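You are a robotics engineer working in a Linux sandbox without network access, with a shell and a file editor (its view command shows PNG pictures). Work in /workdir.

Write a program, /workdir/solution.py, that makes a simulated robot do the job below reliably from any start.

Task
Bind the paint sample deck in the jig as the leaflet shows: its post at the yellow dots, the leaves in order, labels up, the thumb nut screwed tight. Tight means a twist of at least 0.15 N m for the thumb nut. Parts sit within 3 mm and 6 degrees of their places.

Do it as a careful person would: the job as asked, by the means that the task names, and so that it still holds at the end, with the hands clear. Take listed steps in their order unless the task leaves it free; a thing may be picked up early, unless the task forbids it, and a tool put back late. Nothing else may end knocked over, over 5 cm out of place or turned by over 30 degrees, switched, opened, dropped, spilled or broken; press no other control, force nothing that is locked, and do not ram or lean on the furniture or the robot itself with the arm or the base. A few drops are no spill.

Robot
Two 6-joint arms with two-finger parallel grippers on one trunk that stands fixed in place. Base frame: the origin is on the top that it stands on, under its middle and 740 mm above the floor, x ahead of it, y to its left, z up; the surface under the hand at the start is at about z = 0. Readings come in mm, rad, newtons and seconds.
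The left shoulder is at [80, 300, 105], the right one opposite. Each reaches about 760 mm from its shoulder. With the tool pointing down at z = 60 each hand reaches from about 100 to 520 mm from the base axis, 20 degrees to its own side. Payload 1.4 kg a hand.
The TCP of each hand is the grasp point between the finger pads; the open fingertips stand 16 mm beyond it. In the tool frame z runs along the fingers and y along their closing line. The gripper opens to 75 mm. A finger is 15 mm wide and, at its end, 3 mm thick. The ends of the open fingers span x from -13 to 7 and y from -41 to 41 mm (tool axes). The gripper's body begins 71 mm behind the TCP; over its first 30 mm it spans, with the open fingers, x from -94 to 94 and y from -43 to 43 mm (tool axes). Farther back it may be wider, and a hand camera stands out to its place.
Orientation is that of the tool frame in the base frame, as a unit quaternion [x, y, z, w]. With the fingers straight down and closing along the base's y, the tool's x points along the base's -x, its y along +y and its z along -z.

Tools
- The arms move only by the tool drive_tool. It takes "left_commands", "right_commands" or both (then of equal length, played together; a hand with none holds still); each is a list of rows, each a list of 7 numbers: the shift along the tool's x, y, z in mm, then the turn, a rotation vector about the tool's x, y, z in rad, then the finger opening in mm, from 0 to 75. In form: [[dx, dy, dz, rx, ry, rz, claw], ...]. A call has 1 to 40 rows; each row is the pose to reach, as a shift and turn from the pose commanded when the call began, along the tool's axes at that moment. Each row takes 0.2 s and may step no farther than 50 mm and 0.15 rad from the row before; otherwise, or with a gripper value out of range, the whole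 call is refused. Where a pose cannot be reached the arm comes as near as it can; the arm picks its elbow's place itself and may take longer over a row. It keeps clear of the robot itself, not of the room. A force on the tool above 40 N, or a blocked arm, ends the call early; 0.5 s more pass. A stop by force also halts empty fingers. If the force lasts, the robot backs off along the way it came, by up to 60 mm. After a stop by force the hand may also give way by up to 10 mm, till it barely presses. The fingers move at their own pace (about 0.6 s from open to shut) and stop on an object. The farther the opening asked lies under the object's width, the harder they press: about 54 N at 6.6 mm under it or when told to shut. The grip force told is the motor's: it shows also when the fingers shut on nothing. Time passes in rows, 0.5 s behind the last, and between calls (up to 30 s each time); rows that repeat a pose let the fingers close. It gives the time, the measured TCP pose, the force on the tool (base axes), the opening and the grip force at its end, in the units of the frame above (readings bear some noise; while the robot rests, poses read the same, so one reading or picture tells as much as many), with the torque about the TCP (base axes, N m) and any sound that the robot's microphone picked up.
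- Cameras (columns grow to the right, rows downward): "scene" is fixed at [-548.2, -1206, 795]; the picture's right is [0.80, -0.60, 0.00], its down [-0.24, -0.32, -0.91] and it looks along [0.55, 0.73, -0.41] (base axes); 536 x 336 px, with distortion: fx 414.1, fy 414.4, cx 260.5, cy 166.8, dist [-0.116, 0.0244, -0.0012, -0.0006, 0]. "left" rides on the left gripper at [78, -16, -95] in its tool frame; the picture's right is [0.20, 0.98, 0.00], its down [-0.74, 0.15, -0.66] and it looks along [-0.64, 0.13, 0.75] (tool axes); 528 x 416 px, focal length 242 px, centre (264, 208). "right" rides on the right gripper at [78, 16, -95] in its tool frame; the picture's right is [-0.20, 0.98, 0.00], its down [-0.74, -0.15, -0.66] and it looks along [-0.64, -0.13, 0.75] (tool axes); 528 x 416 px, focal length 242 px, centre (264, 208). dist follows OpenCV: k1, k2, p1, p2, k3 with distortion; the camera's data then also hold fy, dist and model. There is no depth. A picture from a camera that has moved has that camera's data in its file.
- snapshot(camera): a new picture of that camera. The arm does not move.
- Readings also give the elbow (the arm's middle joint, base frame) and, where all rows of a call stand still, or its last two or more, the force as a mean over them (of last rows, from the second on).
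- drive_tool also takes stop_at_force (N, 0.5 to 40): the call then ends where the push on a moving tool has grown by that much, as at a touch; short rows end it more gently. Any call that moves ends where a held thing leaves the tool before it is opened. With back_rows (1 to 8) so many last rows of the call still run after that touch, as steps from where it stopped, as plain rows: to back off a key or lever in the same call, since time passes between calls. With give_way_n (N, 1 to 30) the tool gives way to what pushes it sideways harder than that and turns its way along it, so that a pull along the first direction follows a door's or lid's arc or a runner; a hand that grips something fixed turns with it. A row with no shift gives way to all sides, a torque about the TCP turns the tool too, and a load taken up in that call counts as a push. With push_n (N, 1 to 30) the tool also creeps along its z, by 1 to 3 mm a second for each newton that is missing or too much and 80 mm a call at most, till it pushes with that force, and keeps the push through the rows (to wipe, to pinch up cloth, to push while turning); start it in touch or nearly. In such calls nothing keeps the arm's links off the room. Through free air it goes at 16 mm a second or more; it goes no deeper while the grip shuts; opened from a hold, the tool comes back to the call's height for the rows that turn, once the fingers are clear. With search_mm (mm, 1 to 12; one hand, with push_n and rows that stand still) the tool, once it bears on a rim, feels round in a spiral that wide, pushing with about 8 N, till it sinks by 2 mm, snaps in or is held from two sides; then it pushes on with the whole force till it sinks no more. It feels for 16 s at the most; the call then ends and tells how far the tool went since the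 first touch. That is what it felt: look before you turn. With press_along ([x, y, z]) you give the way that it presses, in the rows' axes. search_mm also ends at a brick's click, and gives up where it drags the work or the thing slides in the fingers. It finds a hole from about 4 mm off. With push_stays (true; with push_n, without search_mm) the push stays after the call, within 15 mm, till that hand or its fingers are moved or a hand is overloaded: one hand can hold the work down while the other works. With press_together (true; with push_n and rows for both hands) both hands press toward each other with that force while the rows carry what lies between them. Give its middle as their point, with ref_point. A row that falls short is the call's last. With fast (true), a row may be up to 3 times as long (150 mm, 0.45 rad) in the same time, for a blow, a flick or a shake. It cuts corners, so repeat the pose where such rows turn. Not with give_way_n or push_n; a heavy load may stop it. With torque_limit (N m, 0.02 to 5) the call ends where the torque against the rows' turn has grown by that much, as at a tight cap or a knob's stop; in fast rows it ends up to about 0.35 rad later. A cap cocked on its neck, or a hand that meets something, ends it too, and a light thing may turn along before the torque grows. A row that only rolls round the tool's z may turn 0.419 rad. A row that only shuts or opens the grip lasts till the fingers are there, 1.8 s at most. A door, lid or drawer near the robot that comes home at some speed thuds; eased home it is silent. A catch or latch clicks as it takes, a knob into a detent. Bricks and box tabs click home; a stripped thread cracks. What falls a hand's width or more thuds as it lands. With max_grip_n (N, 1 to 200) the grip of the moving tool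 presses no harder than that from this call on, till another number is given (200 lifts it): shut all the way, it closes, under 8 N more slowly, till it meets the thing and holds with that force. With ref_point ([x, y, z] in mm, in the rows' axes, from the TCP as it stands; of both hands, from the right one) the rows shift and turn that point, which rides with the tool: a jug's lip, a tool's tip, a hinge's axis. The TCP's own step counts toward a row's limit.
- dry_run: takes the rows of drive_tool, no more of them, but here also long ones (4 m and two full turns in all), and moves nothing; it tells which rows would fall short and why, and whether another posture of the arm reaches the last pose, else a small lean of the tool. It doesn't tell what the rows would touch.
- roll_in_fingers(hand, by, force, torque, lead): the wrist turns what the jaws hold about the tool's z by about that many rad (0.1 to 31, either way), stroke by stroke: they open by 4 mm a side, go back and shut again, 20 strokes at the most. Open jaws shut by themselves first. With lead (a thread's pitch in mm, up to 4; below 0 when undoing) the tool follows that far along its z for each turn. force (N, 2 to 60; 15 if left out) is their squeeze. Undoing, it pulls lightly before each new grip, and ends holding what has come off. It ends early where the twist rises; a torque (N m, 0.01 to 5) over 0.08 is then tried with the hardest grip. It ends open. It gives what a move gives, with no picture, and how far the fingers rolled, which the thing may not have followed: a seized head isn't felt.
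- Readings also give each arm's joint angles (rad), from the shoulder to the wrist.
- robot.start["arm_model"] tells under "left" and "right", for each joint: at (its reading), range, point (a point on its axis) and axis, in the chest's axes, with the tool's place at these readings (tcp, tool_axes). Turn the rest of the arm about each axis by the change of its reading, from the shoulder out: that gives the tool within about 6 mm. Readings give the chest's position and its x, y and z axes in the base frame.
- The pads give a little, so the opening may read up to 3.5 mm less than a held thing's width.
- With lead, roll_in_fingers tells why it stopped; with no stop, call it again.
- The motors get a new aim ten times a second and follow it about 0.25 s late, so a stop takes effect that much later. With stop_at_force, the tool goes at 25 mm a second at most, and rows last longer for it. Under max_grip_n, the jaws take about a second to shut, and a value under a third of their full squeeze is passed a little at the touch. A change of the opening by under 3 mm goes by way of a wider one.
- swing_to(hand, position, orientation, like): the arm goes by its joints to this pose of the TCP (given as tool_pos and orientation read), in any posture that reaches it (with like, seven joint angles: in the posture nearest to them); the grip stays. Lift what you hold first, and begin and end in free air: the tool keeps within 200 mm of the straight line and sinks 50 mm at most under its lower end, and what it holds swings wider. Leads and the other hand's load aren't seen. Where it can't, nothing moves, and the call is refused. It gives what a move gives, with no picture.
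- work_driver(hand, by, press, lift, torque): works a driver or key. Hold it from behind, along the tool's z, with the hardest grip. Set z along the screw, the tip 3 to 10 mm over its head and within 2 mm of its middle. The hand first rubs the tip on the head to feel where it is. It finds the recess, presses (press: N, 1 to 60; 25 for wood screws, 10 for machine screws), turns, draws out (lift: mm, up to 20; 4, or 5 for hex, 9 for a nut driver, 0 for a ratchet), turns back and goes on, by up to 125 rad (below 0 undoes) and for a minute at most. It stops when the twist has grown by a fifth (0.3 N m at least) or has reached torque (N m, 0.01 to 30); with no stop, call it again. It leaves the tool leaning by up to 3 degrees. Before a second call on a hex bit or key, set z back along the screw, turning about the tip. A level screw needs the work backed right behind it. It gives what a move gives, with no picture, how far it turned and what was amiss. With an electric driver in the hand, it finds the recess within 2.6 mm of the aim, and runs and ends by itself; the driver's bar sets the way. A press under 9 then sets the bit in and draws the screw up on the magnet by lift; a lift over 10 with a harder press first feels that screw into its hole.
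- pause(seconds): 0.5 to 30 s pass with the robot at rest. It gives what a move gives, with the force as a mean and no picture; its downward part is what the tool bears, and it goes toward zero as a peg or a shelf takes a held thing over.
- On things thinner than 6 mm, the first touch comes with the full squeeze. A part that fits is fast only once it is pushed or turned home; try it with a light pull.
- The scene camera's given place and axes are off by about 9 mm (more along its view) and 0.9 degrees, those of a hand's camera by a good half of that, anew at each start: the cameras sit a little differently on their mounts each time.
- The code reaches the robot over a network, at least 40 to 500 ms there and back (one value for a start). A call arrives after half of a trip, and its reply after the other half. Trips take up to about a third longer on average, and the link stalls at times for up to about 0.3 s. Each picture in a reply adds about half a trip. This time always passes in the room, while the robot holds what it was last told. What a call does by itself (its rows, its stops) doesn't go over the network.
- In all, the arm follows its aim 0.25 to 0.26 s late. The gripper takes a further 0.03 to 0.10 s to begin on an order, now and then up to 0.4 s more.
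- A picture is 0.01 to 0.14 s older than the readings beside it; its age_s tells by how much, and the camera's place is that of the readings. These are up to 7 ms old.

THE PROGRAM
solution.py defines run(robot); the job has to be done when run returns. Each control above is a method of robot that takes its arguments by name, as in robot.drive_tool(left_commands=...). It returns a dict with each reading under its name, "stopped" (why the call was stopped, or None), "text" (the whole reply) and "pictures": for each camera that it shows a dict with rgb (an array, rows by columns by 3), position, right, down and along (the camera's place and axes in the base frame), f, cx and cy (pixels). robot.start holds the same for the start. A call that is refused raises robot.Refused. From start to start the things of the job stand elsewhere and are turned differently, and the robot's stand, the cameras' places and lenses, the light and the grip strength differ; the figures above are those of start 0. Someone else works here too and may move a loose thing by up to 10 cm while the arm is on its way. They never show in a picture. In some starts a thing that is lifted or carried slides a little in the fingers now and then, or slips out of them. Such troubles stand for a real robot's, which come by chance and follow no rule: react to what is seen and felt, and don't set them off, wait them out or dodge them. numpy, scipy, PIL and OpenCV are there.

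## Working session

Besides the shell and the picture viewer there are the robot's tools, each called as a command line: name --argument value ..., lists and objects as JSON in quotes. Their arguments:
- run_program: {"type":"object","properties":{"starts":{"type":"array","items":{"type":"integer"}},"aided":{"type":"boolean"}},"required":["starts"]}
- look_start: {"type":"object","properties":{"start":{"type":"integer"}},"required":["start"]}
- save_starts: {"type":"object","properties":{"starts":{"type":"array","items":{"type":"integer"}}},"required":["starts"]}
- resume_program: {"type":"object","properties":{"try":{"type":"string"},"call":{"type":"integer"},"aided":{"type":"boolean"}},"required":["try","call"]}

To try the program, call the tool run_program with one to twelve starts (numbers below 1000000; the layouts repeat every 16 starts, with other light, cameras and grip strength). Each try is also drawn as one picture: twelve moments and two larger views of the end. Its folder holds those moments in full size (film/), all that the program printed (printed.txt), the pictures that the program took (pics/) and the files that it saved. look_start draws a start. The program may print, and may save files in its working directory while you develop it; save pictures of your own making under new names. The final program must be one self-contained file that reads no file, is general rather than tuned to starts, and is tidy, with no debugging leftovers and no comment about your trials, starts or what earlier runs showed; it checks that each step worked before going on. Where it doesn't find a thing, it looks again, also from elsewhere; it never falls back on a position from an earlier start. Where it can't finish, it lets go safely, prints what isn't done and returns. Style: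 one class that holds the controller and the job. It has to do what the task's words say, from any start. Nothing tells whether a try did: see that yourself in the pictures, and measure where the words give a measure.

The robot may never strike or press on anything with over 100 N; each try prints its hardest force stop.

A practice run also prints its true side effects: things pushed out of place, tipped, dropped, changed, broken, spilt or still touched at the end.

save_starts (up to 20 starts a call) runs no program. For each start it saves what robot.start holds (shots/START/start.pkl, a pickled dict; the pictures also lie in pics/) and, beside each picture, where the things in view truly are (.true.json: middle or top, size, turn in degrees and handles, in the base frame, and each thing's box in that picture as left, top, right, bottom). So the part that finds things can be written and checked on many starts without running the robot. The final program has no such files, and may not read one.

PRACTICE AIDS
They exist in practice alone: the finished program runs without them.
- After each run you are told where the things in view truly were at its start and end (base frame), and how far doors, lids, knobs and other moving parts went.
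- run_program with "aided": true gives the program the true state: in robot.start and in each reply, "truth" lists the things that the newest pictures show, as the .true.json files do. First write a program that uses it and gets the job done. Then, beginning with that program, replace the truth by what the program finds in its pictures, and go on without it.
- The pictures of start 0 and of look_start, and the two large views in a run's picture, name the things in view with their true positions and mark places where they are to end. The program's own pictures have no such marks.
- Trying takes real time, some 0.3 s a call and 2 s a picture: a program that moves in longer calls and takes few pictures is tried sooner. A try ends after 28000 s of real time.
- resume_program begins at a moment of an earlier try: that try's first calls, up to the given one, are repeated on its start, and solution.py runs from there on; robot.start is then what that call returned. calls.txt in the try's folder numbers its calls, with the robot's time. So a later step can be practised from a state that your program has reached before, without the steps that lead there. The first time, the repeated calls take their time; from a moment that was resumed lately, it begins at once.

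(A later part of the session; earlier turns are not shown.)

```bash
cd /workdir && wc -l src/*.py && cat build.py && cat src/10_geom.py src/20_shapes.py src/30_view.py
```

```text
  123 src/10_geom.py
  103 src/20_shapes.py
  111 src/30_view.py
   92 src/40_things.py
  266 src/50_arm.py
   81 src/60_see.py
  117 src/62_track.py
   44 src/70_find.py
  124 src/72_plan.py
  279 src/74_hand.py
 1340 total
import sys,glob
"""build.py [tail files]: concatenates src/*.py (and dev tails) to solution.py"""
s=''.join(open(f).read() for f in sorted(glob.glob('/workdir/src/*.py')))
for f in sys.argv[1:]: s+='\n'+open(f).read()
open('/workdir/solution.py','w').write(s); compile(s,'s','exec'); print(len(s.splitlines()),'lines')
"""Binds the paint sample deck: back cover, seven leaves, front cover, washer and thumb nut.

Lengths are in mm, angles in rad, poses are 4 x 4 matrices. The hand cameras fit edge models of the
parts to their pictures; one Kalman filter holds the parts' poses and the errors of arms and cameras.
"""
import contextlib
import functools
import itertools
from types import SimpleNamespace

import cv2
import numpy as np
from scipy.spatial import ConvexHull
from scipy.spatial.transform import Rotation

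DEG = np.pi / 180
UP = np.array([0.0, 0.0, 1.0])
ORIGIN = np.zeros(3)


# ---------------------------------------------------------------- poses

def turn(vector):
    return cv2.Rodrigues(np.array(vector, float))[0]


def turn_of(matrix):
    return Rotation.from_matrix(matrix).as_rotvec()


def pose(place=ORIGIN, axes=None):
    T = np.eye(4)
    T[:3, 3] = place
    if axes is not None:
        T[:3, :3] = axes
    return T


def flat(x, y, z, heading=0.0):
    return pose((x, y, z), turn((0, 0, heading)))


def pointing_down(x, y, z, heading=0.0, pitch=0.0):
    """A tool pose whose camera looks along the heading, the fingers leaning forward by the pitch."""
    return flat(x, y, z, heading) @ pose(axes=turn((0, np.pi - pitch, 0)))


def inverse(T):
    return pose(-T[:3, :3].T @ T[:3, 3], T[:3, :3].T)


def carry(T, points):
    return np.asarray(points, float) @ T[:3, :3].T + T[:3, 3]


def nudge(step):
    return pose(step[:3], turn(step[3:]))


def step_of(T):
    return np.concatenate([T[:3, 3], turn_of(T[:3, :3])])


def raised(T, height):
    return pose(height * UP) @ T


def heading_of(T):
    return np.arctan2(T[1, 0], T[0, 0])


def tilt_of(T):
    return np.arccos(np.clip(T[2, 2], -1, 1))


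def wrap(angle):
    return (angle + np.pi) % (2 * np.pi) - np.pi


def length(v):
    return np.linalg.norm(v, axis=-1)


def unit(v):
    return v / np.maximum(length(v)[..., None], 1e-9)


# ---------------------------------------------------------------- arm kinematics

def forward(arm, q):
    """The tool's pose at these joint angles, and its Jacobian (base axes, about the TCP)."""
    R, shift = np.eye(3), ORIGIN
    axes, points = np.empty((6, 3)), np.empty((6, 3))
    for j in range(6):
        axes[j], points[j] = R @ arm.axis[j], R @ arm.point[j] + shift
        R = R @ turn(arm.axis[j] * (q[j] - arm.rest[j]))
        shift = points[j] - R @ arm.point[j]
    T = pose(shift, R) @ arm.home
    return T, np.vstack([np.cross(axes, T[:3, 3] - points).T, axes.T])


def solve(arm, goal, q=None, margin=0.0):
    """Joint angles for a tool pose, kept a margin off their limits; out of reach, the place counts most."""
    if q is None:
        dx, dy = goal[:2, 3] - arm.point[0, :2]
        bearing = np.arctan2(dy, dx)
        q = arm.rest.copy()
        q[0] = bearing * arm.axis[0, 2]
        q[5] = wrap(heading_of(goal) + np.pi - bearing) * arm.axis[5, 2]
    weight = np.array([1, 1, 1, 50, 50, 50])
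    low, high = arm.low + margin * np.array([1, 1, 3, 1, 1, 1]), arm.high - margin
    q = np.clip(q, low, high)
    for _ in range(30):
        T, J = forward(arm, q)
        miss = weight * np.concatenate([goal[:3, 3] - T[:3, 3], turn_of(goal[:3, :3] @ T[:3, :3].T)])
        J = J * weight[:, None]
        step = np.linalg.solve(J.T @ J + 9 * np.eye(6), J.T @ miss)
        J = J * ~(((q <= low) & (step < 0)) | ((q >= high) & (step > 0)))
        step = np.linalg.solve(J.T @ J + 9 * np.eye(6), J.T @ miss)
        q = np.clip(q + step * min(1.0, 0.5 / max(np.abs(step).max(), 1e-9)), low, high)
        if np.abs(step).max() < 5e-5:
            break
    return q

# ---------------------------------------------------------------- edge models

def box(x, y, z):
    return np.array(list(itertools.product(x, y, z)), float)


def rounded_box(x, y, bottom, top, cut):
    return np.concatenate([box((-x + a, x - a), (-y + b, y - b), (bottom + c, top - c)) for a, b, c in cut * (1 - np.eye(3))])


def ring(x, y, z, radius, n=24):
    a = np.arange(n) * 2 * np.pi / n
    return np.c_[x + radius * np.cos(a), y + radius * np.sin(a), np.full(n, float(z))]


def oblong(x0, x1, y, z=0.0):
    return np.array([(x0, y, z), (x1, y, z), (x1, -y, z), (x0, -y, z)], float)


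def make_shape(solids, marks=(), spacing=3.0):
    """Convex solids and outlines on their top, both as (tag, corners), kept as points along their edges."""
    edges, hulls = [], []
    for tag, corners in solids:
        hull = ConvexHull(corners)
        hulls.append((np.unique(hull.equations.round(6), axis=0), hull.points))
        for i, k in itertools.product(range(len(hull.neighbors)), range(3)):
            j = hull.neighbors[i, k]
            a, b = hull.equations[i, :3], hull.equations[j, :3]
            if tag and i < j and a @ b < 0.9999:
                edges.append((tag, *hull.points[np.delete(hull.simplices[i], k)], a, b, a @ b > 0.94 or tag == "rounded"))
    for tag, outline in marks:
        edges += [(tag, p, q, UP, UP, False) for p, q in zip(outline, np.roll(outline, -1, 0))]
    rows = []
    for tag, p, q, a, b, smooth in edges:
        n = max(1, int(length(q - p) / spacing))
        rows += [(tag, p + (q - p) * (i + 0.5) / n, unit(q - p), a, b, smooth) for i in range(n)]
    names = ("tag", "point", "along", "face_a", "face_b", "smooth")
    return SimpleNamespace(solids=hulls, **dict(zip(names, map(np.array, zip(*rows)))))


def hidden_by(shape, points, eye):
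    """Which points lie behind one of the shape's solids, seen from the eye (all in the shape's frame)."""
    hidden = np.zeros(len(points), bool)
    for planes, _ in shape.solids:
        rate = (eye - points) @ planes[:, :3].T
        rate = np.where(np.abs(rate) < 1e-9, 1e-9, rate)
        t = -(points @ planes[:, :3].T + planes[:, 3] + 0.05) / rate
        hidden |= np.where(rate < 0, t, 0).max(1).clip(0) < np.where(rate > 0, t, 1).min(1).clip(None, 1)
    return hidden


def distance_to(shape, points):
    """About how far each point lies outside the shape."""
    return np.min([(points @ planes[:, :3].T + planes[:, 3]).max(1) for planes, _ in shape.solids], axis=0)


@functools.lru_cache(16)
def hand_shape(width):
    """The fingers at an opening and the gripper's body, in the tool's frame."""
    solids = [("", box((-70, 8), (-70, 70), (-85, -58)))]
    for side in (1, -1):
        def level(z, far, inner, outer):
            return [(x, side * (width / 2 + y), z) for x, y in ((6.8, inner), (far, inner), (6.8, outer), (far, inner + 1.5))]
        knee = level(-10.2, -28.6, 1.1, 7.4)
        solids += [("finger", np.array(level(16, -3.5, -0.1, 2.8) + [(-15.5, side * (width / 2 + 0.4), 5.2)] + knee)),
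                   ("finger", np.array(knee + level(-48, -61, 3.0, 22.8))),
                   ("", np.array(level(-48, -61, 3.0, 22.8) + level(-58, -69, 3.3, 27)))]
    return make_shape(solids)


def hand_points(width):
    """Points on the fingers and under the gripper's body, in the tool's frame."""
    return np.r_[hand_shape(width).point, box(np.linspace(-94, 94, 20), np.linspace(-43, 43, 9), (-71,))]


# A part's frame lies in the middle of its top face, the post's in its tip, the jig's under its middle; x points to the post.
POST_X, POST_HEIGHT, THICK = 57.0, 36.0, 3.0
JIG_BASE, JIG_BED, JIG_STOP, JIG_TOP = 10.1, 26.7, 29.4, 60.8
PLATE = ("rim", box((-75, 75), (-23, 23), (-THICK, 0)))
HOLE = ("hole", ring(POST_X, 0, 0, 3.4, 16))
LEAF = make_shape([PLATE], [HOLE, ("label", oblong(-67.2, -42.8, 20.2))])
FRONT_COVER = make_shape([PLATE], [HOLE, ("label", oblong(-66.7, -43.3, 19.8))])
SHAFT = [np.r_[ring(0, 0, -POST_HEIGHT, 2.5), ring(0, 0, -14, 2.5)], np.r_[ring(0, 0, -14, 3), ring(0, 0, -1.3, 3), ring(0, 0, -0.3, 2)]]
POST = make_shape([("rounded", corners) for corners in SHAFT], spacing=1.2)
BACK_COVER = make_shape([PLATE] + [("rounded", corners + (POST_X, 0, POST_HEIGHT)) for corners in SHAFT])
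WASHER = make_shape([("rim", np.r_[ring(0, 0, 0, 10.8, 32), ring(0, 0, -THICK, 10.8, 32)])], [("hole", ring(0, 0, 0, 3.35, 16))])
NUT = make_shape([("rim", np.r_[ring(0, 0, 0, 12.85, 32), ring(0, 0, -10, 12.85, 32)]),
                  ("", np.r_[ring(0, 0, -10, 6), ring(0, 0, -13, 6)])], [("hole", ring(0, 0, 0, 3.0, 16))])


def jig_shape(plates=0):
    """The jig, with as many plates in it as hide some of its edges."""
    solids = [("rounded", rounded_box(95.2, 45, 1.8, JIG_BASE, 1.55)), ("rounded", rounded_box(70.4, 17.9, 5, JIG_BED, 0.85))]
    if plates:
        solids.append(("", box((-75.5, 75.5), (-23.5, 23.5), (JIG_BED - 1, JIG_BED + plates * THICK - 0.5))))
    for side in (1, -1):
        solids.append(("stop", box((side * 76.1, side * 85.2), (-11.8, 11.8), (JIG_BASE, JIG_STOP))))
        for ends, top in (((51.4, 65.1), 34.6), ((-51.5, -65.3), JIG_TOP)):
            profile = ((24, JIG_BASE), (24, top - 5.3), (27.1, top), (33, top), (33, JIG_BASE))
            solids.append(("guide", np.array([(x, side * y, z) for x in ends for y, z in profile])))
    return make_shape(solids, [("dot", ring(82.3, side * 30.2, JIG_BASE + 0.1, 8.2, 16)) for side in (1, -1)])


# ---------------------------------------------------------------- pictures (poses in the camera's frame)

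GAMMA = 1.4


def make_view(picture):
    rgb = np.asarray(picture["rgb"], np.float32)[..., :3]
    return SimpleNamespace(rgb=rgb, f=picture["f"], centre=np.array([picture["cx"], picture["cy"]]) - 0.5,
                           size=np.array(rgb.shape[1::-1]), tone=cv2.GaussianBlur((rgb + 4) ** GAMMA, (0, 0), 0.6),
                           blocked=np.zeros(rgb.shape[:2], np.uint8), colours={})


def masked(view, blocked):
    return SimpleNamespace(**{**vars(view), "blocked": blocked, "colours": {}})


def project(view, points):
    return view.f * points[..., :2] / np.maximum(points[..., 2:], 1.0) + view.centre


def in_sight(view, pixels):
    u, v = np.clip(pixels.round(), 0, view.size - 1).astype(int).T
    return ((pixels >= 2) & (pixels < view.size - 3)).all(-1) & (view.blocked[v, u] == 0)


def silhouette(view, shape, T, grow=0):
    """The pixels that a shape covers, grown or shrunk by some."""
    mask = np.zeros_like(view.blocked)
    for _, corners in shape.solids:
        points = carry(T, corners)
        if points[:, 2].min() > 5:
            cv2.fillConvexPoly(mask, cv2.convexHull((project(view, points) * 16).astype(np.int32)), 1, shift=4)
    disc = cv2.getStructuringElement(cv2.MORPH_ELLIPSE, (2 * abs(grow) + 1,) * 2)
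    return (cv2.dilate if grow > 0 else cv2.erode)(mask, disc)


def sample(image, pixels):
    grid = pixels.reshape(-1, pixels.shape[-2], 2).astype(np.float32)
    values = cv2.remap(image, grid, None, cv2.INTER_LINEAR, borderMode=cv2.BORDER_CONSTANT)
    return values.reshape(pixels.shape[:-1] + image.shape[2:])


def visible_edges(view, shape, T, others=()):
    """Indices of the shape's edge points that the camera should see, past other (shape, pose) pairs."""
    eye = inverse(T)[:3, 3]
    to_eye = unit(eye - shape.point)
    a, b = (to_eye * shape.face_a).sum(1), (to_eye * shape.face_b).sum(1)
    points = carry(T, shape.point)
    seen = np.where(shape.smooth, a * b < 0, np.maximum(a, b) > 0.02) & (points[:, 2] > 20)
    seen &= np.abs((to_eye * shape.along).sum(1)) < 0.97
    index = np.flatnonzero(seen & in_sight(view, project(view, points)))
    for other, place in ((shape, T), *others):
        back = inverse(place)
        index = index[~hidden_by(other, carry(back, points[index]), back[:3, 3])]
    return index


def finger_edges(view, shape, T):
    """The edge points on the outline of the fingers."""
    index = visible_edges(view, shape, T)
    index = index[shape.point[index, 2] > -42]
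    u, v = project(view, carry(T, shape.point[index])).round().astype(int).T
    return index[silhouette(view, shape, T, -2)[v, u] == 0]


def match_edges(view, shape, T, index, reach):
    """For each edge point the picture's edge across it, within reach: its pixel, normal and strength."""
    points = carry(T, shape.point[index])
    pixels = project(view, points)
    along = unit(project(view, points + 0.1 * shape.along[index] @ T[:3, :3].T) - pixels)
    normal = along[:, ::-1] * (1, -1)
    offsets = np.arange(-reach - 1.5, reach + 1.6, 0.5)
    line = pixels[:, None] + offsets[:, None] * normal[:, None]
    profile = sum(sample(view.tone, np.clip(line + k * along[:, None], 0, view.size - 1)) for k in (-1.2, 0, 1.2)) / 3
    change = (profile[:, 4:] - profile[:, :-4]) * profile.mean(1, keepdims=True) ** (0.5 / GAMMA - 1) / (2 * GAMMA)
    grey = change.mean(2, keepdims=True)
    strength = np.sqrt(grey[..., 0] ** 2 + 2.0 * ((change - grey) ** 2).sum(2))
    left, mid, right = strength[:, :-2], strength[:, 1:-1], strength[:, 2:]
    offsets = offsets[3:-3]
    score = np.sqrt(mid) * np.exp(-0.5 * (offsets / (0.7 * reach)) ** 2) * ((mid >= left) & (mid > right))
    rows, best = np.arange(len(index)), score.argmax(1)
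    left, mid, right = left[rows, best], mid[rows, best], right[rows, best]
    shift = offsets[best] + 0.25 * (right - left) / np.maximum(2 * mid - left - right, 1e-6)
    found = score[rows, best] > 0
    return pixels + np.where(found, shift, 0)[:, None] * normal, normal, np.where(found, mid, 0)


def fit_edges(view, shape, start, spread, reach, select):
    """The shape's pose near a start of known covariance, from the edge points that select(pose) names.

    Gives the pose, the curvature and slope of the picture's cost there, and which points were confirmed.
    """
    T, prior = start, np.linalg.inv(spread)
    for reach in np.maximum(reach * 0.75 ** np.arange(int(np.log(reach / 2) / 0.29) + 3), 2.0):
        index = select(T)
        if len(index) < 10:
            return None
        found, normal, strength = match_edges(view, shape, T, index, reach)
        for _ in range(2):
            points = carry(T, shape.point[index])
            miss = ((project(view, points) - found) * normal).sum(1)
            rate = np.c_[normal, -(normal * points[:, :2]).sum(1) / points[:, 2]] * (view.f / points[:, 2:]) @ T[:3, :3]
            J = np.c_[rate, np.cross(shape.point[index], rate)]
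            weight = (np.minimum(strength, 1) / (1 + (miss / (0.25 * reach)) ** 2) / (0.35 * reach)) ** 2
            curvature, slope = J.T @ (J * weight[:, None]), J.T @ (weight * miss)
            step = -np.linalg.solve(curvature + prior, slope + prior @ step_of(inverse(start) @ T))
            T = T @ nudge(step)
    good = (np.abs(miss) < 0.8) & (strength > 0.45)
    return SimpleNamespace(pose=T, curvature=curvature, slope=slope + curvature @ step, index=index, good=good, quality=good.mean())
```

```bash
cd /workdir && cat src/40_things.py src/50_arm.py
```

```text
# ---------------------------------------------------------------- colours

# Ranges of hue (degrees), saturation and brightness (1 is that of the picture's lighter parts).
COLOURS = {
    "purple": ((255, 295), (0.25, 2), (0.15, 9)), "blue": ((220, 240), (0.3, 2), (0.15, 9)),
    "teal": ((160, 192), (0.35, 2), (0.15, 9)), "green": ((98, 142), (0.28, 2), (0.15, 9)),
    "yellow": ((42, 64), (0.4, 2), (0.5, 9)), "orange": ((14, 31), (0.58, 2), (0.3, 9)),
    "red": ((-12, 12), (0.42, 2), (0.2, 9)), "jig blue": ((204, 221), (0.16, 0.66), (0.1, 9)),
    "brass": ((41, 66), (0.3, 2), (0.12, 9)),
    "dark": (None, (-1, 0.28), (-1, 0.6)), "white": (None, (-1, 0.24), (0.85, 9)), "any": (None, (-1, 2), (-1, 99))}
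LEAF_ORDER = ("purple", "blue", "teal", "green", "yellow", "orange", "red")


def likeness(view, colour):
    """For each pixel, 1 where it has the colour, -1 where not and 0 where the hand is in the way."""
    if not view.colours:
        hue, saturation, brightness = cv2.split(cv2.cvtColor(cv2.GaussianBlur(view.rgb, (0, 0), 0.7), cv2.COLOR_RGB2HSV))
        view.colours["all"] = hue, saturation, brightness / np.percentile(brightness[view.blocked == 0], 75)
    if colour not in view.colours:
        hue, saturation, brightness = view.colours["all"]
        hues, saturations, brightnesses = COLOURS[colour]
        inside = np.minimum(np.minimum(saturation - saturations[0], saturations[1] - saturation) / 0.06,
                            np.minimum(brightness - brightnesses[0], brightnesses[1] - brightness) / 0.08)
        if hues:
            off = np.abs((hue - np.mean(hues) + 180) % 360 - 180)
            inside = np.minimum(inside, (np.ptp(hues) / 2 - off) / 2.5)
        view.colours[colour] = (inside.clip(-1, 1) * (view.blocked == 0)).astype(np.float32)
    return view.colours[colour]


def colour_score(view, probes, poses):
    """For each pose, how well the picture has the probes' colours (up to 1), and how much of them it shows."""
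    score = shown = 0.0
    for colour, weight, points in probes:
        pixels = project(view, points @ poses[:, :3, :3].transpose(0, 2, 1) + poses[:, None, :3, 3])
        score = score + weight * sample(likeness(view, colour), pixels).mean(1)
        shown = shown + abs(weight) * sample((view.blocked == 0).astype(np.float32), pixels).mean(1)
    return score, shown


def scatter(T, spread, n, random):
    """Random poses round a pose."""
    steps = random.multivariate_normal(np.zeros(6), spread, n, method="cholesky")
    poses = np.tile(np.eye(4), (n, 1, 1))
    poses[:, :3, :3], poses[:, :3, 3] = Rotation.from_rotvec(steps[:, 3:]).as_matrix(), steps[:, :3]
    return T @ poses, steps


def colour_fit(view, probes, start, spread, random):
    """The pose near a start at which the colours fit best, by ever narrower random tries."""
    T, prior = start, np.linalg.inv(spread)
    for scale in (1.3, 0.8, 0.5, 0.3, 0.2, 0.1):
        poses, steps = scatter(T, spread * scale ** 2, 250, random)
        off = steps + step_of(inverse(start) @ T)
        score = colour_score(view, probes, poses)[0] - 0.004 * ((off @ prior) * off).sum(1)
        T = T @ nudge(steps[np.argsort(-score)[:8]].mean(0))
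    return T


def grid(x, y, z=0.0):
    return box(np.linspace(*x), y, (z,))


def border(x, y, z=0.0):
    return np.r_[grid((-x + 6, x - 6, 10), (-y, y), z), box((-x, x), np.linspace(-y + 6, y - 6, 5), (z,))]


# Probes: a colour, the weight for (or against) it, and the points at which it should show. The main colour is first.
def leaf_probes(colour):
    return [(colour, 0.45, np.r_[grid((-39, 72, 8), (-20.5, 0, 20.5)), box((-72,), (-18, 0, 18), (0,))]),
            (colour, -0.35, border(78, 26, -1.5)), (colour, -0.1, grid((-64, -46, 2), (-16, -6, 6, 16))),
            ("white", 0.1, grid((-64, -46, 2), (-16, -6, 6, 16)))]


FRONT_PROBES = [*[(colour, 0.08, box((10 * i - 30,), (-14, -5, 5, 14), (0,))) for i, colour in enumerate(LEAF_ORDER)],
                ("white", 0.3, np.r_[grid((39, 72, 4), (-20, -9, 9, 20)), grid((-38, 30, 5), (-20, 20))]),
                ("white", -0.14, grid((-64, -46, 2), (-16, 0, 16)))]
BACK_PROBES = [("dark", 0.45, grid((-72, 72, 9), (-20.5, -8, 8, 20.5))), ("dark", -0.4, border(78, 26.5, -1.5)),
               ("brass", 0.15, box((POST_X,), (0,), (8, 14, 20, 26, 31)))]
WASHER_PROBES = [("dark", 0.55, np.r_[ring(0, 0, 0, 6, 8), ring(0, 0, 0, 9.5, 12)]), ("dark", -0.45, ring(0, 0, -1.5, 14.5, 16))]
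NUT_PROBES = [("brass", 0.55, np.r_[ring(0, 0, 0, 6.5, 8), ring(0, 0, 0, 11, 12), ring(0, 0, -9, 11, 12)]),
              ("brass", -0.45, ring(0, 0, -5, 20, 16))]
POST_PROBES = [("any", 1.0, box((0,), (0,), (0, -3, -6, -9)))]
JIG_PROBES = [("jig blue", 0.45, np.r_[grid((-91, 68, 9), (-41, -30, 30, 41), JIG_BASE), box((-91, 91), (-15, 0, 15), (JIG_BASE,))]),
              ("jig blue", -0.35, border(100, 50, 4)), ("yellow", 0.2, box((80, 86), (-33, -28, 28, 33), (JIG_BASE,)))]

# The jig, the post as it stands in the jig, then the parts in the order in which the leaflet stacks them.
THINGS = [("jig", jig_shape(), JIG_PROBES), ("post", POST, POST_PROBES), ("back cover", BACK_COVER, BACK_PROBES),
          *[(colour + " leaf", LEAF, leaf_probes(colour)) for colour in LEAF_ORDER],
          ("front cover", FRONT_COVER, FRONT_PROBES), ("washer", WASHER, WASHER_PROBES), ("thumb nut", NUT, NUT_PROBES)]


# ---------------------------------------------------------------- the controller and the job

OPEN, GAP, SQUEEZE, FIRM = 75.0, 19.0, 25.0, 50.0
PILOT, PRESS, TWIST, STEPS = 3.0, 6.0, 0.3, 20
TIP = np.array([1.6, 0.0, 16.0])
MARGIN, LEAST_BEND = 2 * DEG, 25 * DEG
FRICTION = np.array([0.21, 0.68, 0.54, 0.35, 0.39, 0.32]) * DEG
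SCATTER = np.array([0.08, 0.15, 0.15, 0.15, 0.1, 0.1]) * DEG
PLAY_WIDTH = 0.15 * DEG
SHIFTED = np.array([2.0, 2.0, 2.0, DEG, DEG, 1.5 * DEG])
LYING = np.array([5.0, 5.0, 8.0, 7 * DEG, 7 * DEG, 8 * DEG])
LEVEL = np.array([1.0, 1.0, 0.05, 0.01, 0.01, 1.0])
FLOOR = np.array([0.15, 0.15, 0.25, 0.15 * DEG, 0.15 * DEG, 0.08 * DEG])

# What the filter holds of each arm, with its first guess and uncertainty: joint offsets, sag, gear play,
# an error that changes from place to place, the arm's place on the trunk and the camera's on its mount.
LOCAL = np.array([0.06, 0.09, 0.09, 0.12, 0.12, 0.12]) * DEG
ARM_GUESS = np.r_[np.zeros(6), np.array([0, -0.3, -0.1, -0.2, -0.7, 0, -0.12, -0.02, -0.02, -0.02, -0.02, 0]) * DEG, np.zeros(18)]
ARM_SPREAD = np.r_[np.array([0.7, 0.7, 0.7, 3, 3, 3]) * DEG, np.full(6, 0.5 * DEG), np.full(6, 0.07 * DEG), LOCAL,
                   4.0, 4.0, 4.0, np.full(3, 0.3 * DEG), 4.0, 4.0, 7.0, np.full(3, 0.45 * DEG)]


# Places from which to look over the table: the arm, the tool's x, y, z and its heading in degrees.
LOOKOUTS = [(0, 270, 250, 165, -15), (1, 330, -190, 170, 10), (1, 190, -220, 150, 10), (1, 460, -200, 150, 10),
            (1, 230, -290, 150, -85), (1, 180, -190, 150, 100), (1, 250, -60, 160, 30), (0, 260, 90, 160, -20),
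            (0, 250, 400, 160, 20), (0, 170, 150, 150, -80), (0, 200, 300, 150, 85)]


def in_work_area(points):
    return (np.abs(points[..., :2] - (360, 70)) < (320, 470)).all(-1)


def intrusion(points):
    """How far points reach into the room that is left to the leaflet ahead, and to the tub on the right."""
    x, y, z = points.T
    return np.array([np.minimum(y + 105, x - 385 - 0.5 * z).max(), np.min([x - 220, -333 - y, -z - 0.3 * y], axis=0).max()])


def require(condition, trouble):
    if not condition:
        raise RuntimeError(trouble)


class DeckBinder:
    def __init__(self, robot):
        self.robot = robot
        self.state, self.spread = np.zeros(0), np.zeros((0, 0))
        self.arms = [self.make_arm(name) for name in ("left", "right")]
        self.things = [self.make_thing(*entry) for entry in THINGS]
        self.jig, self.post, *self.parts = self.things
        self.back, self.washer, self.nut = self.parts[0], self.parts[-2], self.parts[-1]
        self.stack, self.due = [], self.back
        self.random = np.random.default_rng(0)
        self.take_readings(robot.start)
        for arm in self.arms:
            arm.lever = forward(arm, arm.rest)[1][:3]

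    def make_slots(self, guess, sigma):
        first = len(self.state)
        self.state = np.r_[self.state, guess]
        self.spread = np.diag(np.r_[np.diag(self.spread), np.square(sigma)])
        return np.arange(first, len(self.state))

    def make_arm(self, name):
        start = self.robot.start
        model, picture = start["arm_model"][name], start["pictures"][name]
        chest = pose(start["chest position"], np.transpose(start["chest axes"]))
        real = length(np.array(model["axis"])) > 0.5
        low, high = np.array(model["range"])[real].T
        low[2] = max(low[2], LEAST_BEND)

        def frame(place, axes):
            return pose(place, Rotation.from_matrix(np.transpose(axes)).as_matrix())

        camera = frame(picture["position"], [picture[axis] for axis in ("right", "down", "along")])
        rest = np.array(model["at"])[real]
        return SimpleNamespace(
            name=name, rest=rest, low=low, high=high, point=carry(chest, np.array(model["point"])[real]),
            axis=unit(np.array(model["axis"])[real]) @ chest[:3, :3].T, home=chest @ frame(model["tcp"], model["tool_axes"]),
            mount=inverse(self.read_pose(start, name)) @ camera, slots=self.make_slots(ARM_GUESS, ARM_SPREAD),
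            q=rest, lag=np.zeros(6), side=np.zeros(6), band=np.array([-FRICTION, FRICTION]),
            aim=OPEN, width=OPEN, held=None, source=None, view=None, calibrated=False)

    def make_thing(self, name, shape, probes):
        return SimpleNamespace(name=name, shape=shape, probes=probes, round=shape is WASHER or shape is NUT,
                               width={"back cover": 6.0, "washer": 22.0, "thumb nut": 26.0}.get(name, 46.0), height=13.0 if shape is NUT else THICK,
                               base=None, parent=None, last=None, sought=set(), tries=0, slots=self.make_slots(np.zeros(6), np.zeros(6)))

    # ------------------------------------------------------------ readings and motion

    @staticmethod
    def read_pose(reply, name):
        return pose(reply[name + "_tool_pos"], Rotation.from_quat(reply[name + "_orientation"]).as_matrix())

    @staticmethod
    def fell_short(reply):
        return bool(reply["stopped"]) or "out of reach" in reply["text"]

    def take_readings(self, reply):
        for arm in self.arms:
            q = solve(arm, self.read_pose(reply, arm.name), arm.q, -8 * DEG)
            moved = q - arm.q
            arm.q, arm.lag, arm.width = q, arm.lag - moved, reply[arm.name + "_width"]
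            if np.abs(moved).max() > 0.04 * DEG:
                arm.side = np.clip(arm.side + moved / PLAY_WIDTH, -1, 1)
                keep, local = np.exp(-length(moved) / (25 * DEG)), arm.slots[18:24]
                self.state[local] *= keep
                self.spread[local] *= keep
                self.spread[:, local] *= keep
                self.spread[local, local] += (1 - keep ** 2) * LOCAL ** 2
        return reply

    def tool(self, arm, state=None, q=None):
        """Where the tool truly is at these joint readings. The joints' offsets cost little in place at the rest pose."""
        q = arm.q if q is None else q
        offset, sag, play, local, stand = (self.state if state is None else state)[arm.slots[:30]].reshape(5, 6)
        error = offset + sag * forward(arm, q)[1][2] / 300 + play * arm.side + local
        axes = turn(stand[3:])
        shift = stand[:3] - arm.lever @ offset + arm.home[:3, 3] - axes @ arm.home[:3, 3]
        return pose(shift, axes) @ forward(arm, q + error)[0]

    def posture(self, arm, goal, seed=None, margin=MARGIN):
        """The joint readings that truly put the tool at a pose. Both they and the true angles keep within the limits."""
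        q = solve(arm, goal, seed, margin)
        goal = forward(arm, q)[0]
        for _ in range(2):
            q = solve(arm, goal @ inverse(self.tool(arm, q=q)) @ forward(arm, q)[0], q, margin)
        return q

    def reaches(self, arm, *goals, margin=MARGIN):
        misses = (step_of(inverse(goal) @ self.tool(arm, q=self.posture(arm, goal, margin=margin))) for goal in goals)
        return all(length(miss[:3]) < 1.5 and length(miss[3:]) < 0.3 * DEG for miss in misses)

    def follow(self, arm, postures, width=None, touching=False, **options):
        """Moves through the postures, each joint's command leading by what its friction takes."""
        arm.aim = arm.aim if width is None else width
        start, q, lag, commands = arm.q, arm.q, arm.lag, []
        for goal in postures:
            moving = np.abs(goal - q) > 0.03 * DEG
            lag = np.where(moving, np.where(goal > q, arm.band[1], arm.band[0]), (lag + arm.band.mean(0)) / 2)
            q = np.where(moving, goal, q)
            commands.append(np.clip(q + lag, arm.low + 1e-3, arm.high - 1e-3))
        reply = self.send(arm, commands, **options)
        if not touching and len(postures) <= 3 and not self.fell_short(reply):
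            for row, asked in enumerate((q < start, q > start)):
                arm.band[row] += 0.3 * asked * np.clip(arm.lag - arm.band[row], -FRICTION, FRICTION)
        return reply

    def send(self, arm, commands, **options):
        """Sends commanded postures as rows, in as few calls as the limits on rows allow."""
        while True:
            back, rows, last = inverse(forward(arm, arm.q + arm.lag)[0]), [], np.zeros(6)
            for command in commands[:40]:
                step = step_of(back @ forward(arm, command)[0])
                if length(step[3:]) > 2.4:
                    break
                n = int(max(length(step[:3] - last[:3]) / 48, length(step[3:] - last[3:]) / 0.146)) + 1
                if len(rows) + n > 40:
                    break
                rows += [[*map(float, last + (step - last) * (i + 1) / n), float(arm.aim)] for i in range(n)]
                last, reached, commands = step, command, commands[1:]
            arm.lag = reached - arm.q
            reply = self.take_readings(self.robot.drive_tool(**{arm.name + "_commands": rows}, **options))
            if self.fell_short(reply):
                self.resume(arm, reply)
            if arm.held and arm.width < arm.held.width - 5:
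                self.lose(arm.held, "slipped out of the fingers")
            if self.fell_short(reply) or not commands:
                return reply

    def resume(self, arm, reply):
        """Commands the pose at which the arm stands, so that the command is known again."""
        arm.lag = np.zeros(6)
        with contextlib.suppress(self.robot.Refused):
            self.take_readings(self.robot.swing_to(hand=arm.name, position=reply[arm.name + "_tool_pos"], orientation=reply[
                arm.name + "_orientation"], like=reply[arm.name + "_joint angles"]))

    def line(self, arm, start, goal, q, stride=25.0):
        """Postures along a straight line of the tool."""
        step = step_of(inverse(start) @ goal)
        n = int(max(length(step[:3]) / stride, length(step[3:]) / (0.004 * stride))) + 1
        postures = []
        for i in range(1, n + 1):
            q = self.posture(arm, start @ nudge(step * i / n), q, MARGIN / 3)
            postures.append(q)
        return postures

    def slide(self, arm, goal, stride=25.0, **options):
        return self.follow(arm, self.line(arm, self.tool(arm), goal, arm.q, stride), **options)

    def arc(self, arm, first, last):
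        """Postures from one to another by the joints, without a dip between them."""
        J = forward(arm, (first + last) / 2)[1]
        n = int(max(length(J[:3] @ (last - first)) / 38, length(J[3:] @ (last - first)) / 0.125, np.abs(last - first).max() / 0.14)) + 1
        z_first, z_last = (forward(arm, q)[0][2, 3] for q in (first, last))
        postures = []
        for share in np.r_[np.arange(1, n) / n, 1 - 0.3 / n, 1.0]:
            q = first + share * (last - first)
            T = forward(arm, q)[0]
            postures.append(solve(arm, raised(T, z_first + share * (z_last - z_first) - T[2, 3]), q, MARGIN / 2))
        return postures

    def travel(self, arm, goal, height=82.0, **options):
        """Lifts hand and load to a height, goes over to the goal and down to it. A way that swings out too far is drawn in."""
        start, points = self.tool(arm), hand_points(arm.width if arm.held else OPEN)
        if arm.held:
            points = np.r_[points, carry(inverse(self.in_hand(arm)), arm.held.shape.point)]
        above_start, above_goal = (raised(T, max(0.0, height - carry(T, points)[:, 2].min())) for T in (start, goal))
        allowed = np.maximum(intrusion(carry(above_start, points)), intrusion(carry(above_goal, points))).clip(0) + 5

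        def excess(way):
            return max(0.0, *((intrusion(carry(self.tool(arm, q=q), points)) - allowed).max() for q in way))

        postures = [arm.q] + (self.line(arm, start, above_start, arm.q) if above_start[2, 3] > start[2, 3] + 3 else [])
        first, last = postures[-1], self.posture(arm, above_goal)
        way = self.arc(arm, first, last)
        halfway = forward(arm, way[len(way) // 2])[0]
        for share in (1.0, 0.85, 0.7, 0.55):
            if excess(way) > 0:
                halfway[:2, 3] = share * (start + goal)[:2, 3] / 2 + (1 - share) * arm.point[0, :2]
                middle = solve(arm, halfway, (first + last) / 2, MARGIN)
                way = min(way, self.arc(arm, first, middle) + self.arc(arm, middle, last), key=excess)
        if excess(way) > 0: print("  EXCESS", round(excess(way)), start[:3, 3].round(), goal[:3, 3].round())  # DEV
        if above_goal[2, 3] > goal[2, 3]:
            way += self.line(arm, above_goal, goal, last, 15.0)
        return self.follow(arm, postures[1:] + way, **options)

    def point_rates(self, arm, point):
        """How each joint moves a point of the tool and turns the tool."""
        T, J = forward(arm, arm.q)
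        return np.vstack([J[:3] + np.cross(J[3:].T, T[:3, :3] @ point).T, J[3:]])

    def sink_way(self, arm, point):
        """How the shoulder moves a point of the tool for each millimetre that it lifts it."""
        rate = self.point_rates(arm, point)[:3, 1]
        return rate / rate[2]

    def sink(self, arm, point, depth):
        """Lowers a point of the tool by the shoulder alone, while their friction holds the other joints still."""
        step = -depth / self.point_rates(arm, point)[2, 1] * np.eye(6)[1]
        self.follow(arm, [arm.q + share * step for share in np.linspace(0, 1, int(abs(depth) / 2) + 3)[1:]], touching=True)

    def settle(self, arm, goal, point, across, down, angle, tries):
        """Brings a point of the tool onto its goal in small steps, moving only the joints that are worth it.

        Its miss across is taken along the way that it would sink.
        """
        scale = np.diag(1 / np.array([across, across, down, angle, angle, angle]))
        scale[:2, 2] = -self.sink_way(arm, point)[:2] / across
        for _ in range(tries):
            T, J = self.tool(arm), scale @ self.point_rates(arm, point)
            miss = scale @ np.r_[carry(goal, point) - carry(T, point), turn_of(goal[:3, :3] @ T[:3, :3].T)]
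            if max(length(miss[:2]), abs(miss[2]), length(miss[3:])) < 1:
                return
            plans = []
            for used in itertools.product((0, 1), repeat=6):
                step = np.linalg.solve((J * used).T @ (J * used) + np.eye(6) / (3 * DEG) ** 2, (J * used).T @ miss)
                step = np.clip(arm.q + step, arm.low + MARGIN / 3, arm.high - MARGIN / 3) - arm.q
                doubt = SCATTER * used * np.where(step * arm.side < 0, 1.5, 1.0)
                plans.append((((J @ step - miss) ** 2).sum() + 0.25 * ((J * doubt) ** 2).sum(), step))
            step = min(plans, key=lambda plan: plan[0])[1]
            if np.abs(step).max() < 0.03 * DEG:
                return
            play = self.state[arm.slots[12:18]] * (np.sign(step) - arm.side) * (step != 0)
            self.follow(arm, [arm.q + step - play] * 2)
```

```bash
cd /workdir && cat src/60_see.py src/62_track.py src/70_find.py
```

```text
    # ------------------------------------------------------------ what is known of things

    def placed(self, thing, state=None):
        """A thing's pose in the base frame; it rides with its parent, a hand or the jig."""
        state = self.state if state is None else state
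        return self.frame_of(thing.parent, state) @ thing.base @ nudge(state[thing.slots])

    def frame_of(self, parent, state=None):
        if parent is None:
            return np.eye(4)
        return self.placed(parent, state) if parent is self.jig else self.tool(parent, state)

    def camera(self, arm, state=None):
        state = self.state if state is None else state
        return self.tool(arm, state) @ arm.mount @ nudge(state[arm.slots[30:]])

    def assume(self, thing, T, sigma, parent=None):
        """Forgets what was known of a thing and takes it to be at a pose, give or take sigma."""
        thing.base, thing.parent = inverse(self.frame_of(parent)) @ T, parent
        self.state[thing.slots] = self.spread[thing.slots] = self.spread[:, thing.slots] = 0
        self.loosen(thing, sigma)

    def loosen(self, thing, sigma):
        self.spread[thing.slots, thing.slots] += np.square(sigma)

    def linearise(self, predict, slots, state):
        T = predict(state)
        rates, back = np.zeros((6, len(state))), inverse(T)
        for i in slots:
            rates[:, i] = step_of(back @ predict(state + 1e-5 * (np.arange(len(state)) == i))) / 1e-5
        return T, rates

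    def learn(self, predict, slots, fit, floor, limit=np.inf):
        """Kalman update with a fitted pose, unless its surprise exceeds the limit. Tells whether it was made."""
        soften = np.linalg.inv(np.eye(6) + fit.curvature * np.square(floor))
        curvature, slope = soften @ fit.curvature, soften @ fit.slope
        state = self.state
        for _ in range(3):
            T, rates = self.linearise(predict, slots, state)
            miss = step_of(inverse(T) @ fit.pose) + rates @ (state - self.state)
            relief = np.linalg.inv(np.eye(6) + curvature @ rates @ self.spread @ rates.T)
            pull = relief @ (curvature @ miss - slope)
            state = self.state + self.spread @ rates.T @ pull
        if pull @ (miss - np.linalg.solve(curvature + 1e-3 * np.eye(6), slope)) > limit:
            return False
        link = self.spread @ rates.T
        self.state, self.spread = state, self.spread - link @ relief @ curvature @ link.T
        self.spread = (self.spread + self.spread.T) / 2
        return True

    # ------------------------------------------------------------ looking

    def picture(self, arm, reply=None):
        reply = reply or self.robot.snapshot(camera=arm.name)
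        view = make_view(reply["pictures"][arm.name])
        view.arm, arm.view = arm, view
        if not arm.calibrated and arm.width > OPEN - 2:
            arm.calibrated = self.calibrate_mount(arm, view)
        to_camera = inverse(self.camera(arm))
        view.blocked = silhouette(view, hand_shape(arm.width), to_camera @ self.tool(arm), 3)
        load = silhouette(view, arm.held.shape, to_camera @ self.placed(arm.held), 2) if arm.held else 0
        view.past_load = masked(view, view.blocked | load)
        return view

    def calibrate_mount(self, arm, view):
        """Learns how the camera sits on the gripper from the outline of the open fingers."""
        def predict(state):
            return inverse(self.camera(arm, state)) @ self.tool(arm, state)

        shape = hand_shape(arm.width)
        T, rates = self.linearise(predict, arm.slots[30:], self.state)
        spread, best = rates @ self.spread @ rates.T, None
        for attempt in range(40):
            start = T @ nudge(self.random.multivariate_normal(np.zeros(6), spread) * min(attempt, 1.3))
            fit = fit_edges(view, shape, start, spread, 20, lambda T: finger_edges(view, shape, T))
            if fit and (best is None or fit.quality > best.quality):
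                best = fit
            if best and best.quality > 0.8:
                break
        return bool(best) and best.quality > 0.6 and self.learn(predict, arm.slots[30:], best, FLOOR)

    def fit_thing(self, view, thing, start, spread, coarse, reach=5):
        """Fits a thing's edges near a pose, if wanted its colours first. Gives the fit only where both agree."""
        to_camera = inverse(self.camera(view.arm))
        others = [(other.shape, to_camera @ self.placed(other)) for other in (self.jig, self.due)
                  if other is not thing and other.base is not None and (other is self.jig or other.parent)]

        def select(T):
            return visible_edges(view, thing.shape, T, others)

        plain, probes = view if thing is view.arm.held else view.past_load, thing.probes
        if thing is self.jig:
            probes = [(colour, weight, points[~hidden_by(thing.shape, points, inverse(start)[:3, 3])]) for colour, weight, points in probes]
            probes = [probe for probe in probes if len(probe[2]) > 2]
        if coarse:
            start = colour_fit(plain, probes, start, spread, self.random)
        fit = fit_edges(view, thing.shape, start, spread, reach, select)
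        if fit is None:
            return None
        (score,), (shown,) = colour_score(plain, probes, fit.pose[None])
        fit.colour, fit.shown = score / max(shown, 0.05), shown
        fit.merit = (fit.quality - 0.3) * fit.colour * np.sqrt(shown)
        return fit if fit.quality > 0.5 and shown > 0.1 and (fit.colour > 0.2 or (thing.round and fit.quality > 0.75)) else None

    def relative(self, view, thing):
        """A thing's pose before the camera as a function of the filter's state, and the slots that this depends on."""
        slots = np.unique(np.r_[view.arm.slots, thing.slots, thing.parent.slots if thing.parent else []]).astype(int)
        return (lambda state: inverse(self.camera(view.arm, state)) @ self.placed(thing, state)), slots

    def track(self, view, thing):
        """Finds a thing in the picture near where it is expected, and learns from that."""
        predict, slots = self.relative(view, thing)
        if colour_score(view, thing.probes, predict(self.state)[None])[1][0] < 0.2:
            return None
        T, rates = self.linearise(predict, slots, self.state)
        spread, best = rates @ self.spread @ rates.T, None
        tries = (0.3, False, 5), (1.0, True, 5), (1.0, False, 10), (1.0, True, 5), (2.0, False, 16), (2.0, True, 5)
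        for slack, coarse, reach in tries[:1 if thing is self.post else None]:
            fit = self.fit_thing(view, thing, T, spread + np.diag(np.square(slack * SHIFTED)), coarse, reach)
            if fit and (best is None or fit.quality > best.quality + 0.03):
                best = fit
            if best and best.quality > 0.75:
                break
        if thing is self.post:
            return best if best and best.quality > 0.7 and self.learn(predict, slots, best, FLOOR, 16) else None
        if best and not self.learn(predict, slots, best, FLOOR, 25):
            self.loosen(thing, 3 * (SHIFTED * LEVEL if thing is self.jig else SHIFTED))
            self.learn(predict, slots, best, FLOOR)
        return best

    def search(self, view, thing, poses, spread, reverse):
        """Sound fits of a thing, the best first, from the likeliest of many poses and if wanted from their reverse."""
        to_camera, fits = inverse(self.camera(view.arm)), []
        score = colour_score(view if thing is view.arm.held else view.past_load, thing.probes, to_camera @ poses)[0]
        for _ in range(4):
            i = score.argmax()
            if score[i] < 0.2:
                break
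            for heading in (0, np.pi)[:1 + reverse]:
                fits.append(self.fit_thing(view, thing, to_camera @ poses[i] @ flat(0, 0, 0, heading), spread, True))
            score[length(poses[:, :3, 3] - poses[i, :3, 3]) < (15 if thing.round else 30)] = -1
        return sorted((fit for fit in fits if fit and fit.quality > 0.55 and fit.colour > 0.35 and fit.quality + fit.colour > 1.2),
                      key=lambda fit: -fit.merit)

    def spot(self, view, thing):
        """Seeks a thing anywhere on the table in this picture. A part that was lost may lie high or aslant."""
        colour, _, points = thing.probes[0]
        v, u = np.nonzero(cv2.blur(likeness(view.past_load, colour), (3, 3)) > 0.5)
        camera, height = self.camera(view.arm), 0.0 if thing is self.jig else 16.0
        rays = np.c_[(np.c_[u, v] - view.centre) / view.f, np.ones(len(u))] @ camera[:3, :3].T
        rays /= np.minimum(rays[:, 2:], -1e-3)
        ways = rays * (height + points[0, 2] - camera[2, 3])
        near = np.flatnonzero((length(ways) < (350 if thing.round else 480)) & in_work_area(camera[:3, 3] + ways))
        if len(near) < 25:
            return False
        n, lost = 2500 if thing.round else 8000, thing.last is not None and thing is not self.jig
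        aslant = lost * (self.random.random(n) < 0.7)
        axes = Rotation.from_rotvec(np.outer(self.random.uniform(-np.pi, np.pi, n), UP)) * Rotation.from_rotvec(
            self.random.normal(size=(n, 3)) * np.outer(aslant, (18 * DEG, 10 * DEG, 0)))
        heights = height + points[0, 2] + aslant * self.random.uniform(-12, 50, n)
        poses = np.tile(np.eye(4), (n, 1, 1))
        poses[:, :3, :3] = axes.as_matrix()
        poses[:, :3, 3] = camera[:3, 3] + rays[self.random.choice(near, n)] * (heights - camera[2, 3])[:, None] - axes.apply(
            points[self.random.integers(len(points), size=n)])
        sigma = LYING * LEVEL if thing is self.jig else LYING * (1, 1, 1, 2, 2, 1) if thing is self.nut or lost else LYING
        for fit in self.search(view, thing, poses, np.diag(np.square(sigma + SHIFTED * 2)), not thing.round):
            T = camera @ fit.pose
            if fit.shown > (0.7 if thing.round else 0.55) and in_work_area(T[:3, 3]) and -15 < T[2, 3] < 90:
                self.assume(thing, flat(*T[:2, 3], height, heading_of(T)), sigma * (3, 3, 1 + 2 * lost, 1 + lost, 1 + lost, 1))
                if self.learn(*self.relative(view, thing), fit, FLOOR, 25):
                    return True
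                thing.base = None
        return False

    def regain(self, view, thing):
        """Seeks the held part where it may have slid or swung to in the fingers."""
        T, pivot = self.placed(thing), pose(carry(self.in_hand(view.arm), TIP - 5 * UP))
        sigma = np.array([6, 6, 6, 8 * DEG, 15 * DEG, (70 if thing is self.back else 8) * DEG])
        poses = scatter(T @ pivot, np.diag(np.square(sigma)), 6000, self.random)[0] @ inverse(pivot)
        for fit in self.search(view, thing, poses, np.diag(np.square(3 * SHIFTED)), False):
            found = self.camera(view.arm) @ fit.pose
            if distance_to(thing.shape, carry(inverse(found) @ self.tool(view.arm), [TIP - 5 * UP]))[0] < 12:
                self.assume(thing, found, 3 * SHIFTED, view.arm)
                self.learn(*self.relative(view, thing), fit, FLOOR)
                print("  REGAINED", (step_of(inverse(T) @ found) / (1, 1, 1, DEG, DEG, DEG)).round())  # DEV
                return fit
        return None

    def lose(self, thing, trouble):
        """Gives up what was believed of a thing's place, and the step in hand with it."""
        thing.last, thing.sought = self.placed(thing)[:3, 3], set()
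        for part in self.parts:
            if part is thing or (part.parent is thing and part not in self.stack):
                part.base = part.parent = None
        for arm in self.arms:
            arm.held = None if arm.held is thing else arm.held
        thing.base = None
        raise RuntimeError(f"the {thing.name} {trouble}")

    def look(self, arm, *things):
        """Learns from one picture; tells whether it showed the first of the things."""
        view = self.picture(arm)
        return [self.track(view, thing) for thing in things if thing.base is not None][0]

    def lookout(self, arm, x, y, z, heading):
        """The most upright tool pose that the arm reaches at this place, if any."""
        poses = (pointing_down(x, y, z, heading, pitch * DEG) for pitch in range(0, 61, 5))
        return next((T for T in poses if self.reaches(arm, T, margin=4 * DEG)), None)

    def park(self, arm):
        """Sends an arm back to its own side, clear of everything."""
        x, y, z = self.tool(arm)[:3, 3]
        if y / arm.point[0, 1] < 0.8 or x > 330 or z < 90:
            self.travel(arm, pointing_down(250, arm.point[0, 1], 130), 95)

    def make_room(self, arm):
        self.park(self.arms[arm is self.arms[0]])

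    def survey(self, place):
        """Looks from one place for all that isn't yet in the jig."""
        arm = self.arms[place[0]]
        goal = self.lookout(arm, *place[1:4], place[4] * DEG)
        if goal is None:
            return
        if goal[1, 3] / arm.point[0, 1] < 0.6:
            self.make_room(arm)
        self.travel(arm, goal, 105, width=None if arm.held else OPEN)
        view = self.picture(arm)
        for thing in (self.jig, *self.parts):
            thing.sought.add(place)
            if thing.parent is None:
                (self.spot if thing.base is None else self.track)(view, thing)

    def find(self, thing):
        """Looks round the table until the thing's place is known, first near where it was last."""
        places = LOOKOUTS if thing.last is None else sorted(LOOKOUTS, key=lambda place: length(
            thing.last[:2] - carry(flat(*place[1:4], place[4] * DEG), (30, 0, 0))[:2]))
        for place in places:
            if thing.base is None and place not in thing.sought:
                self.survey(place)
        thing.sought = set()
        require(thing.base is not None, f"the {thing.name} isn't to be seen")
```

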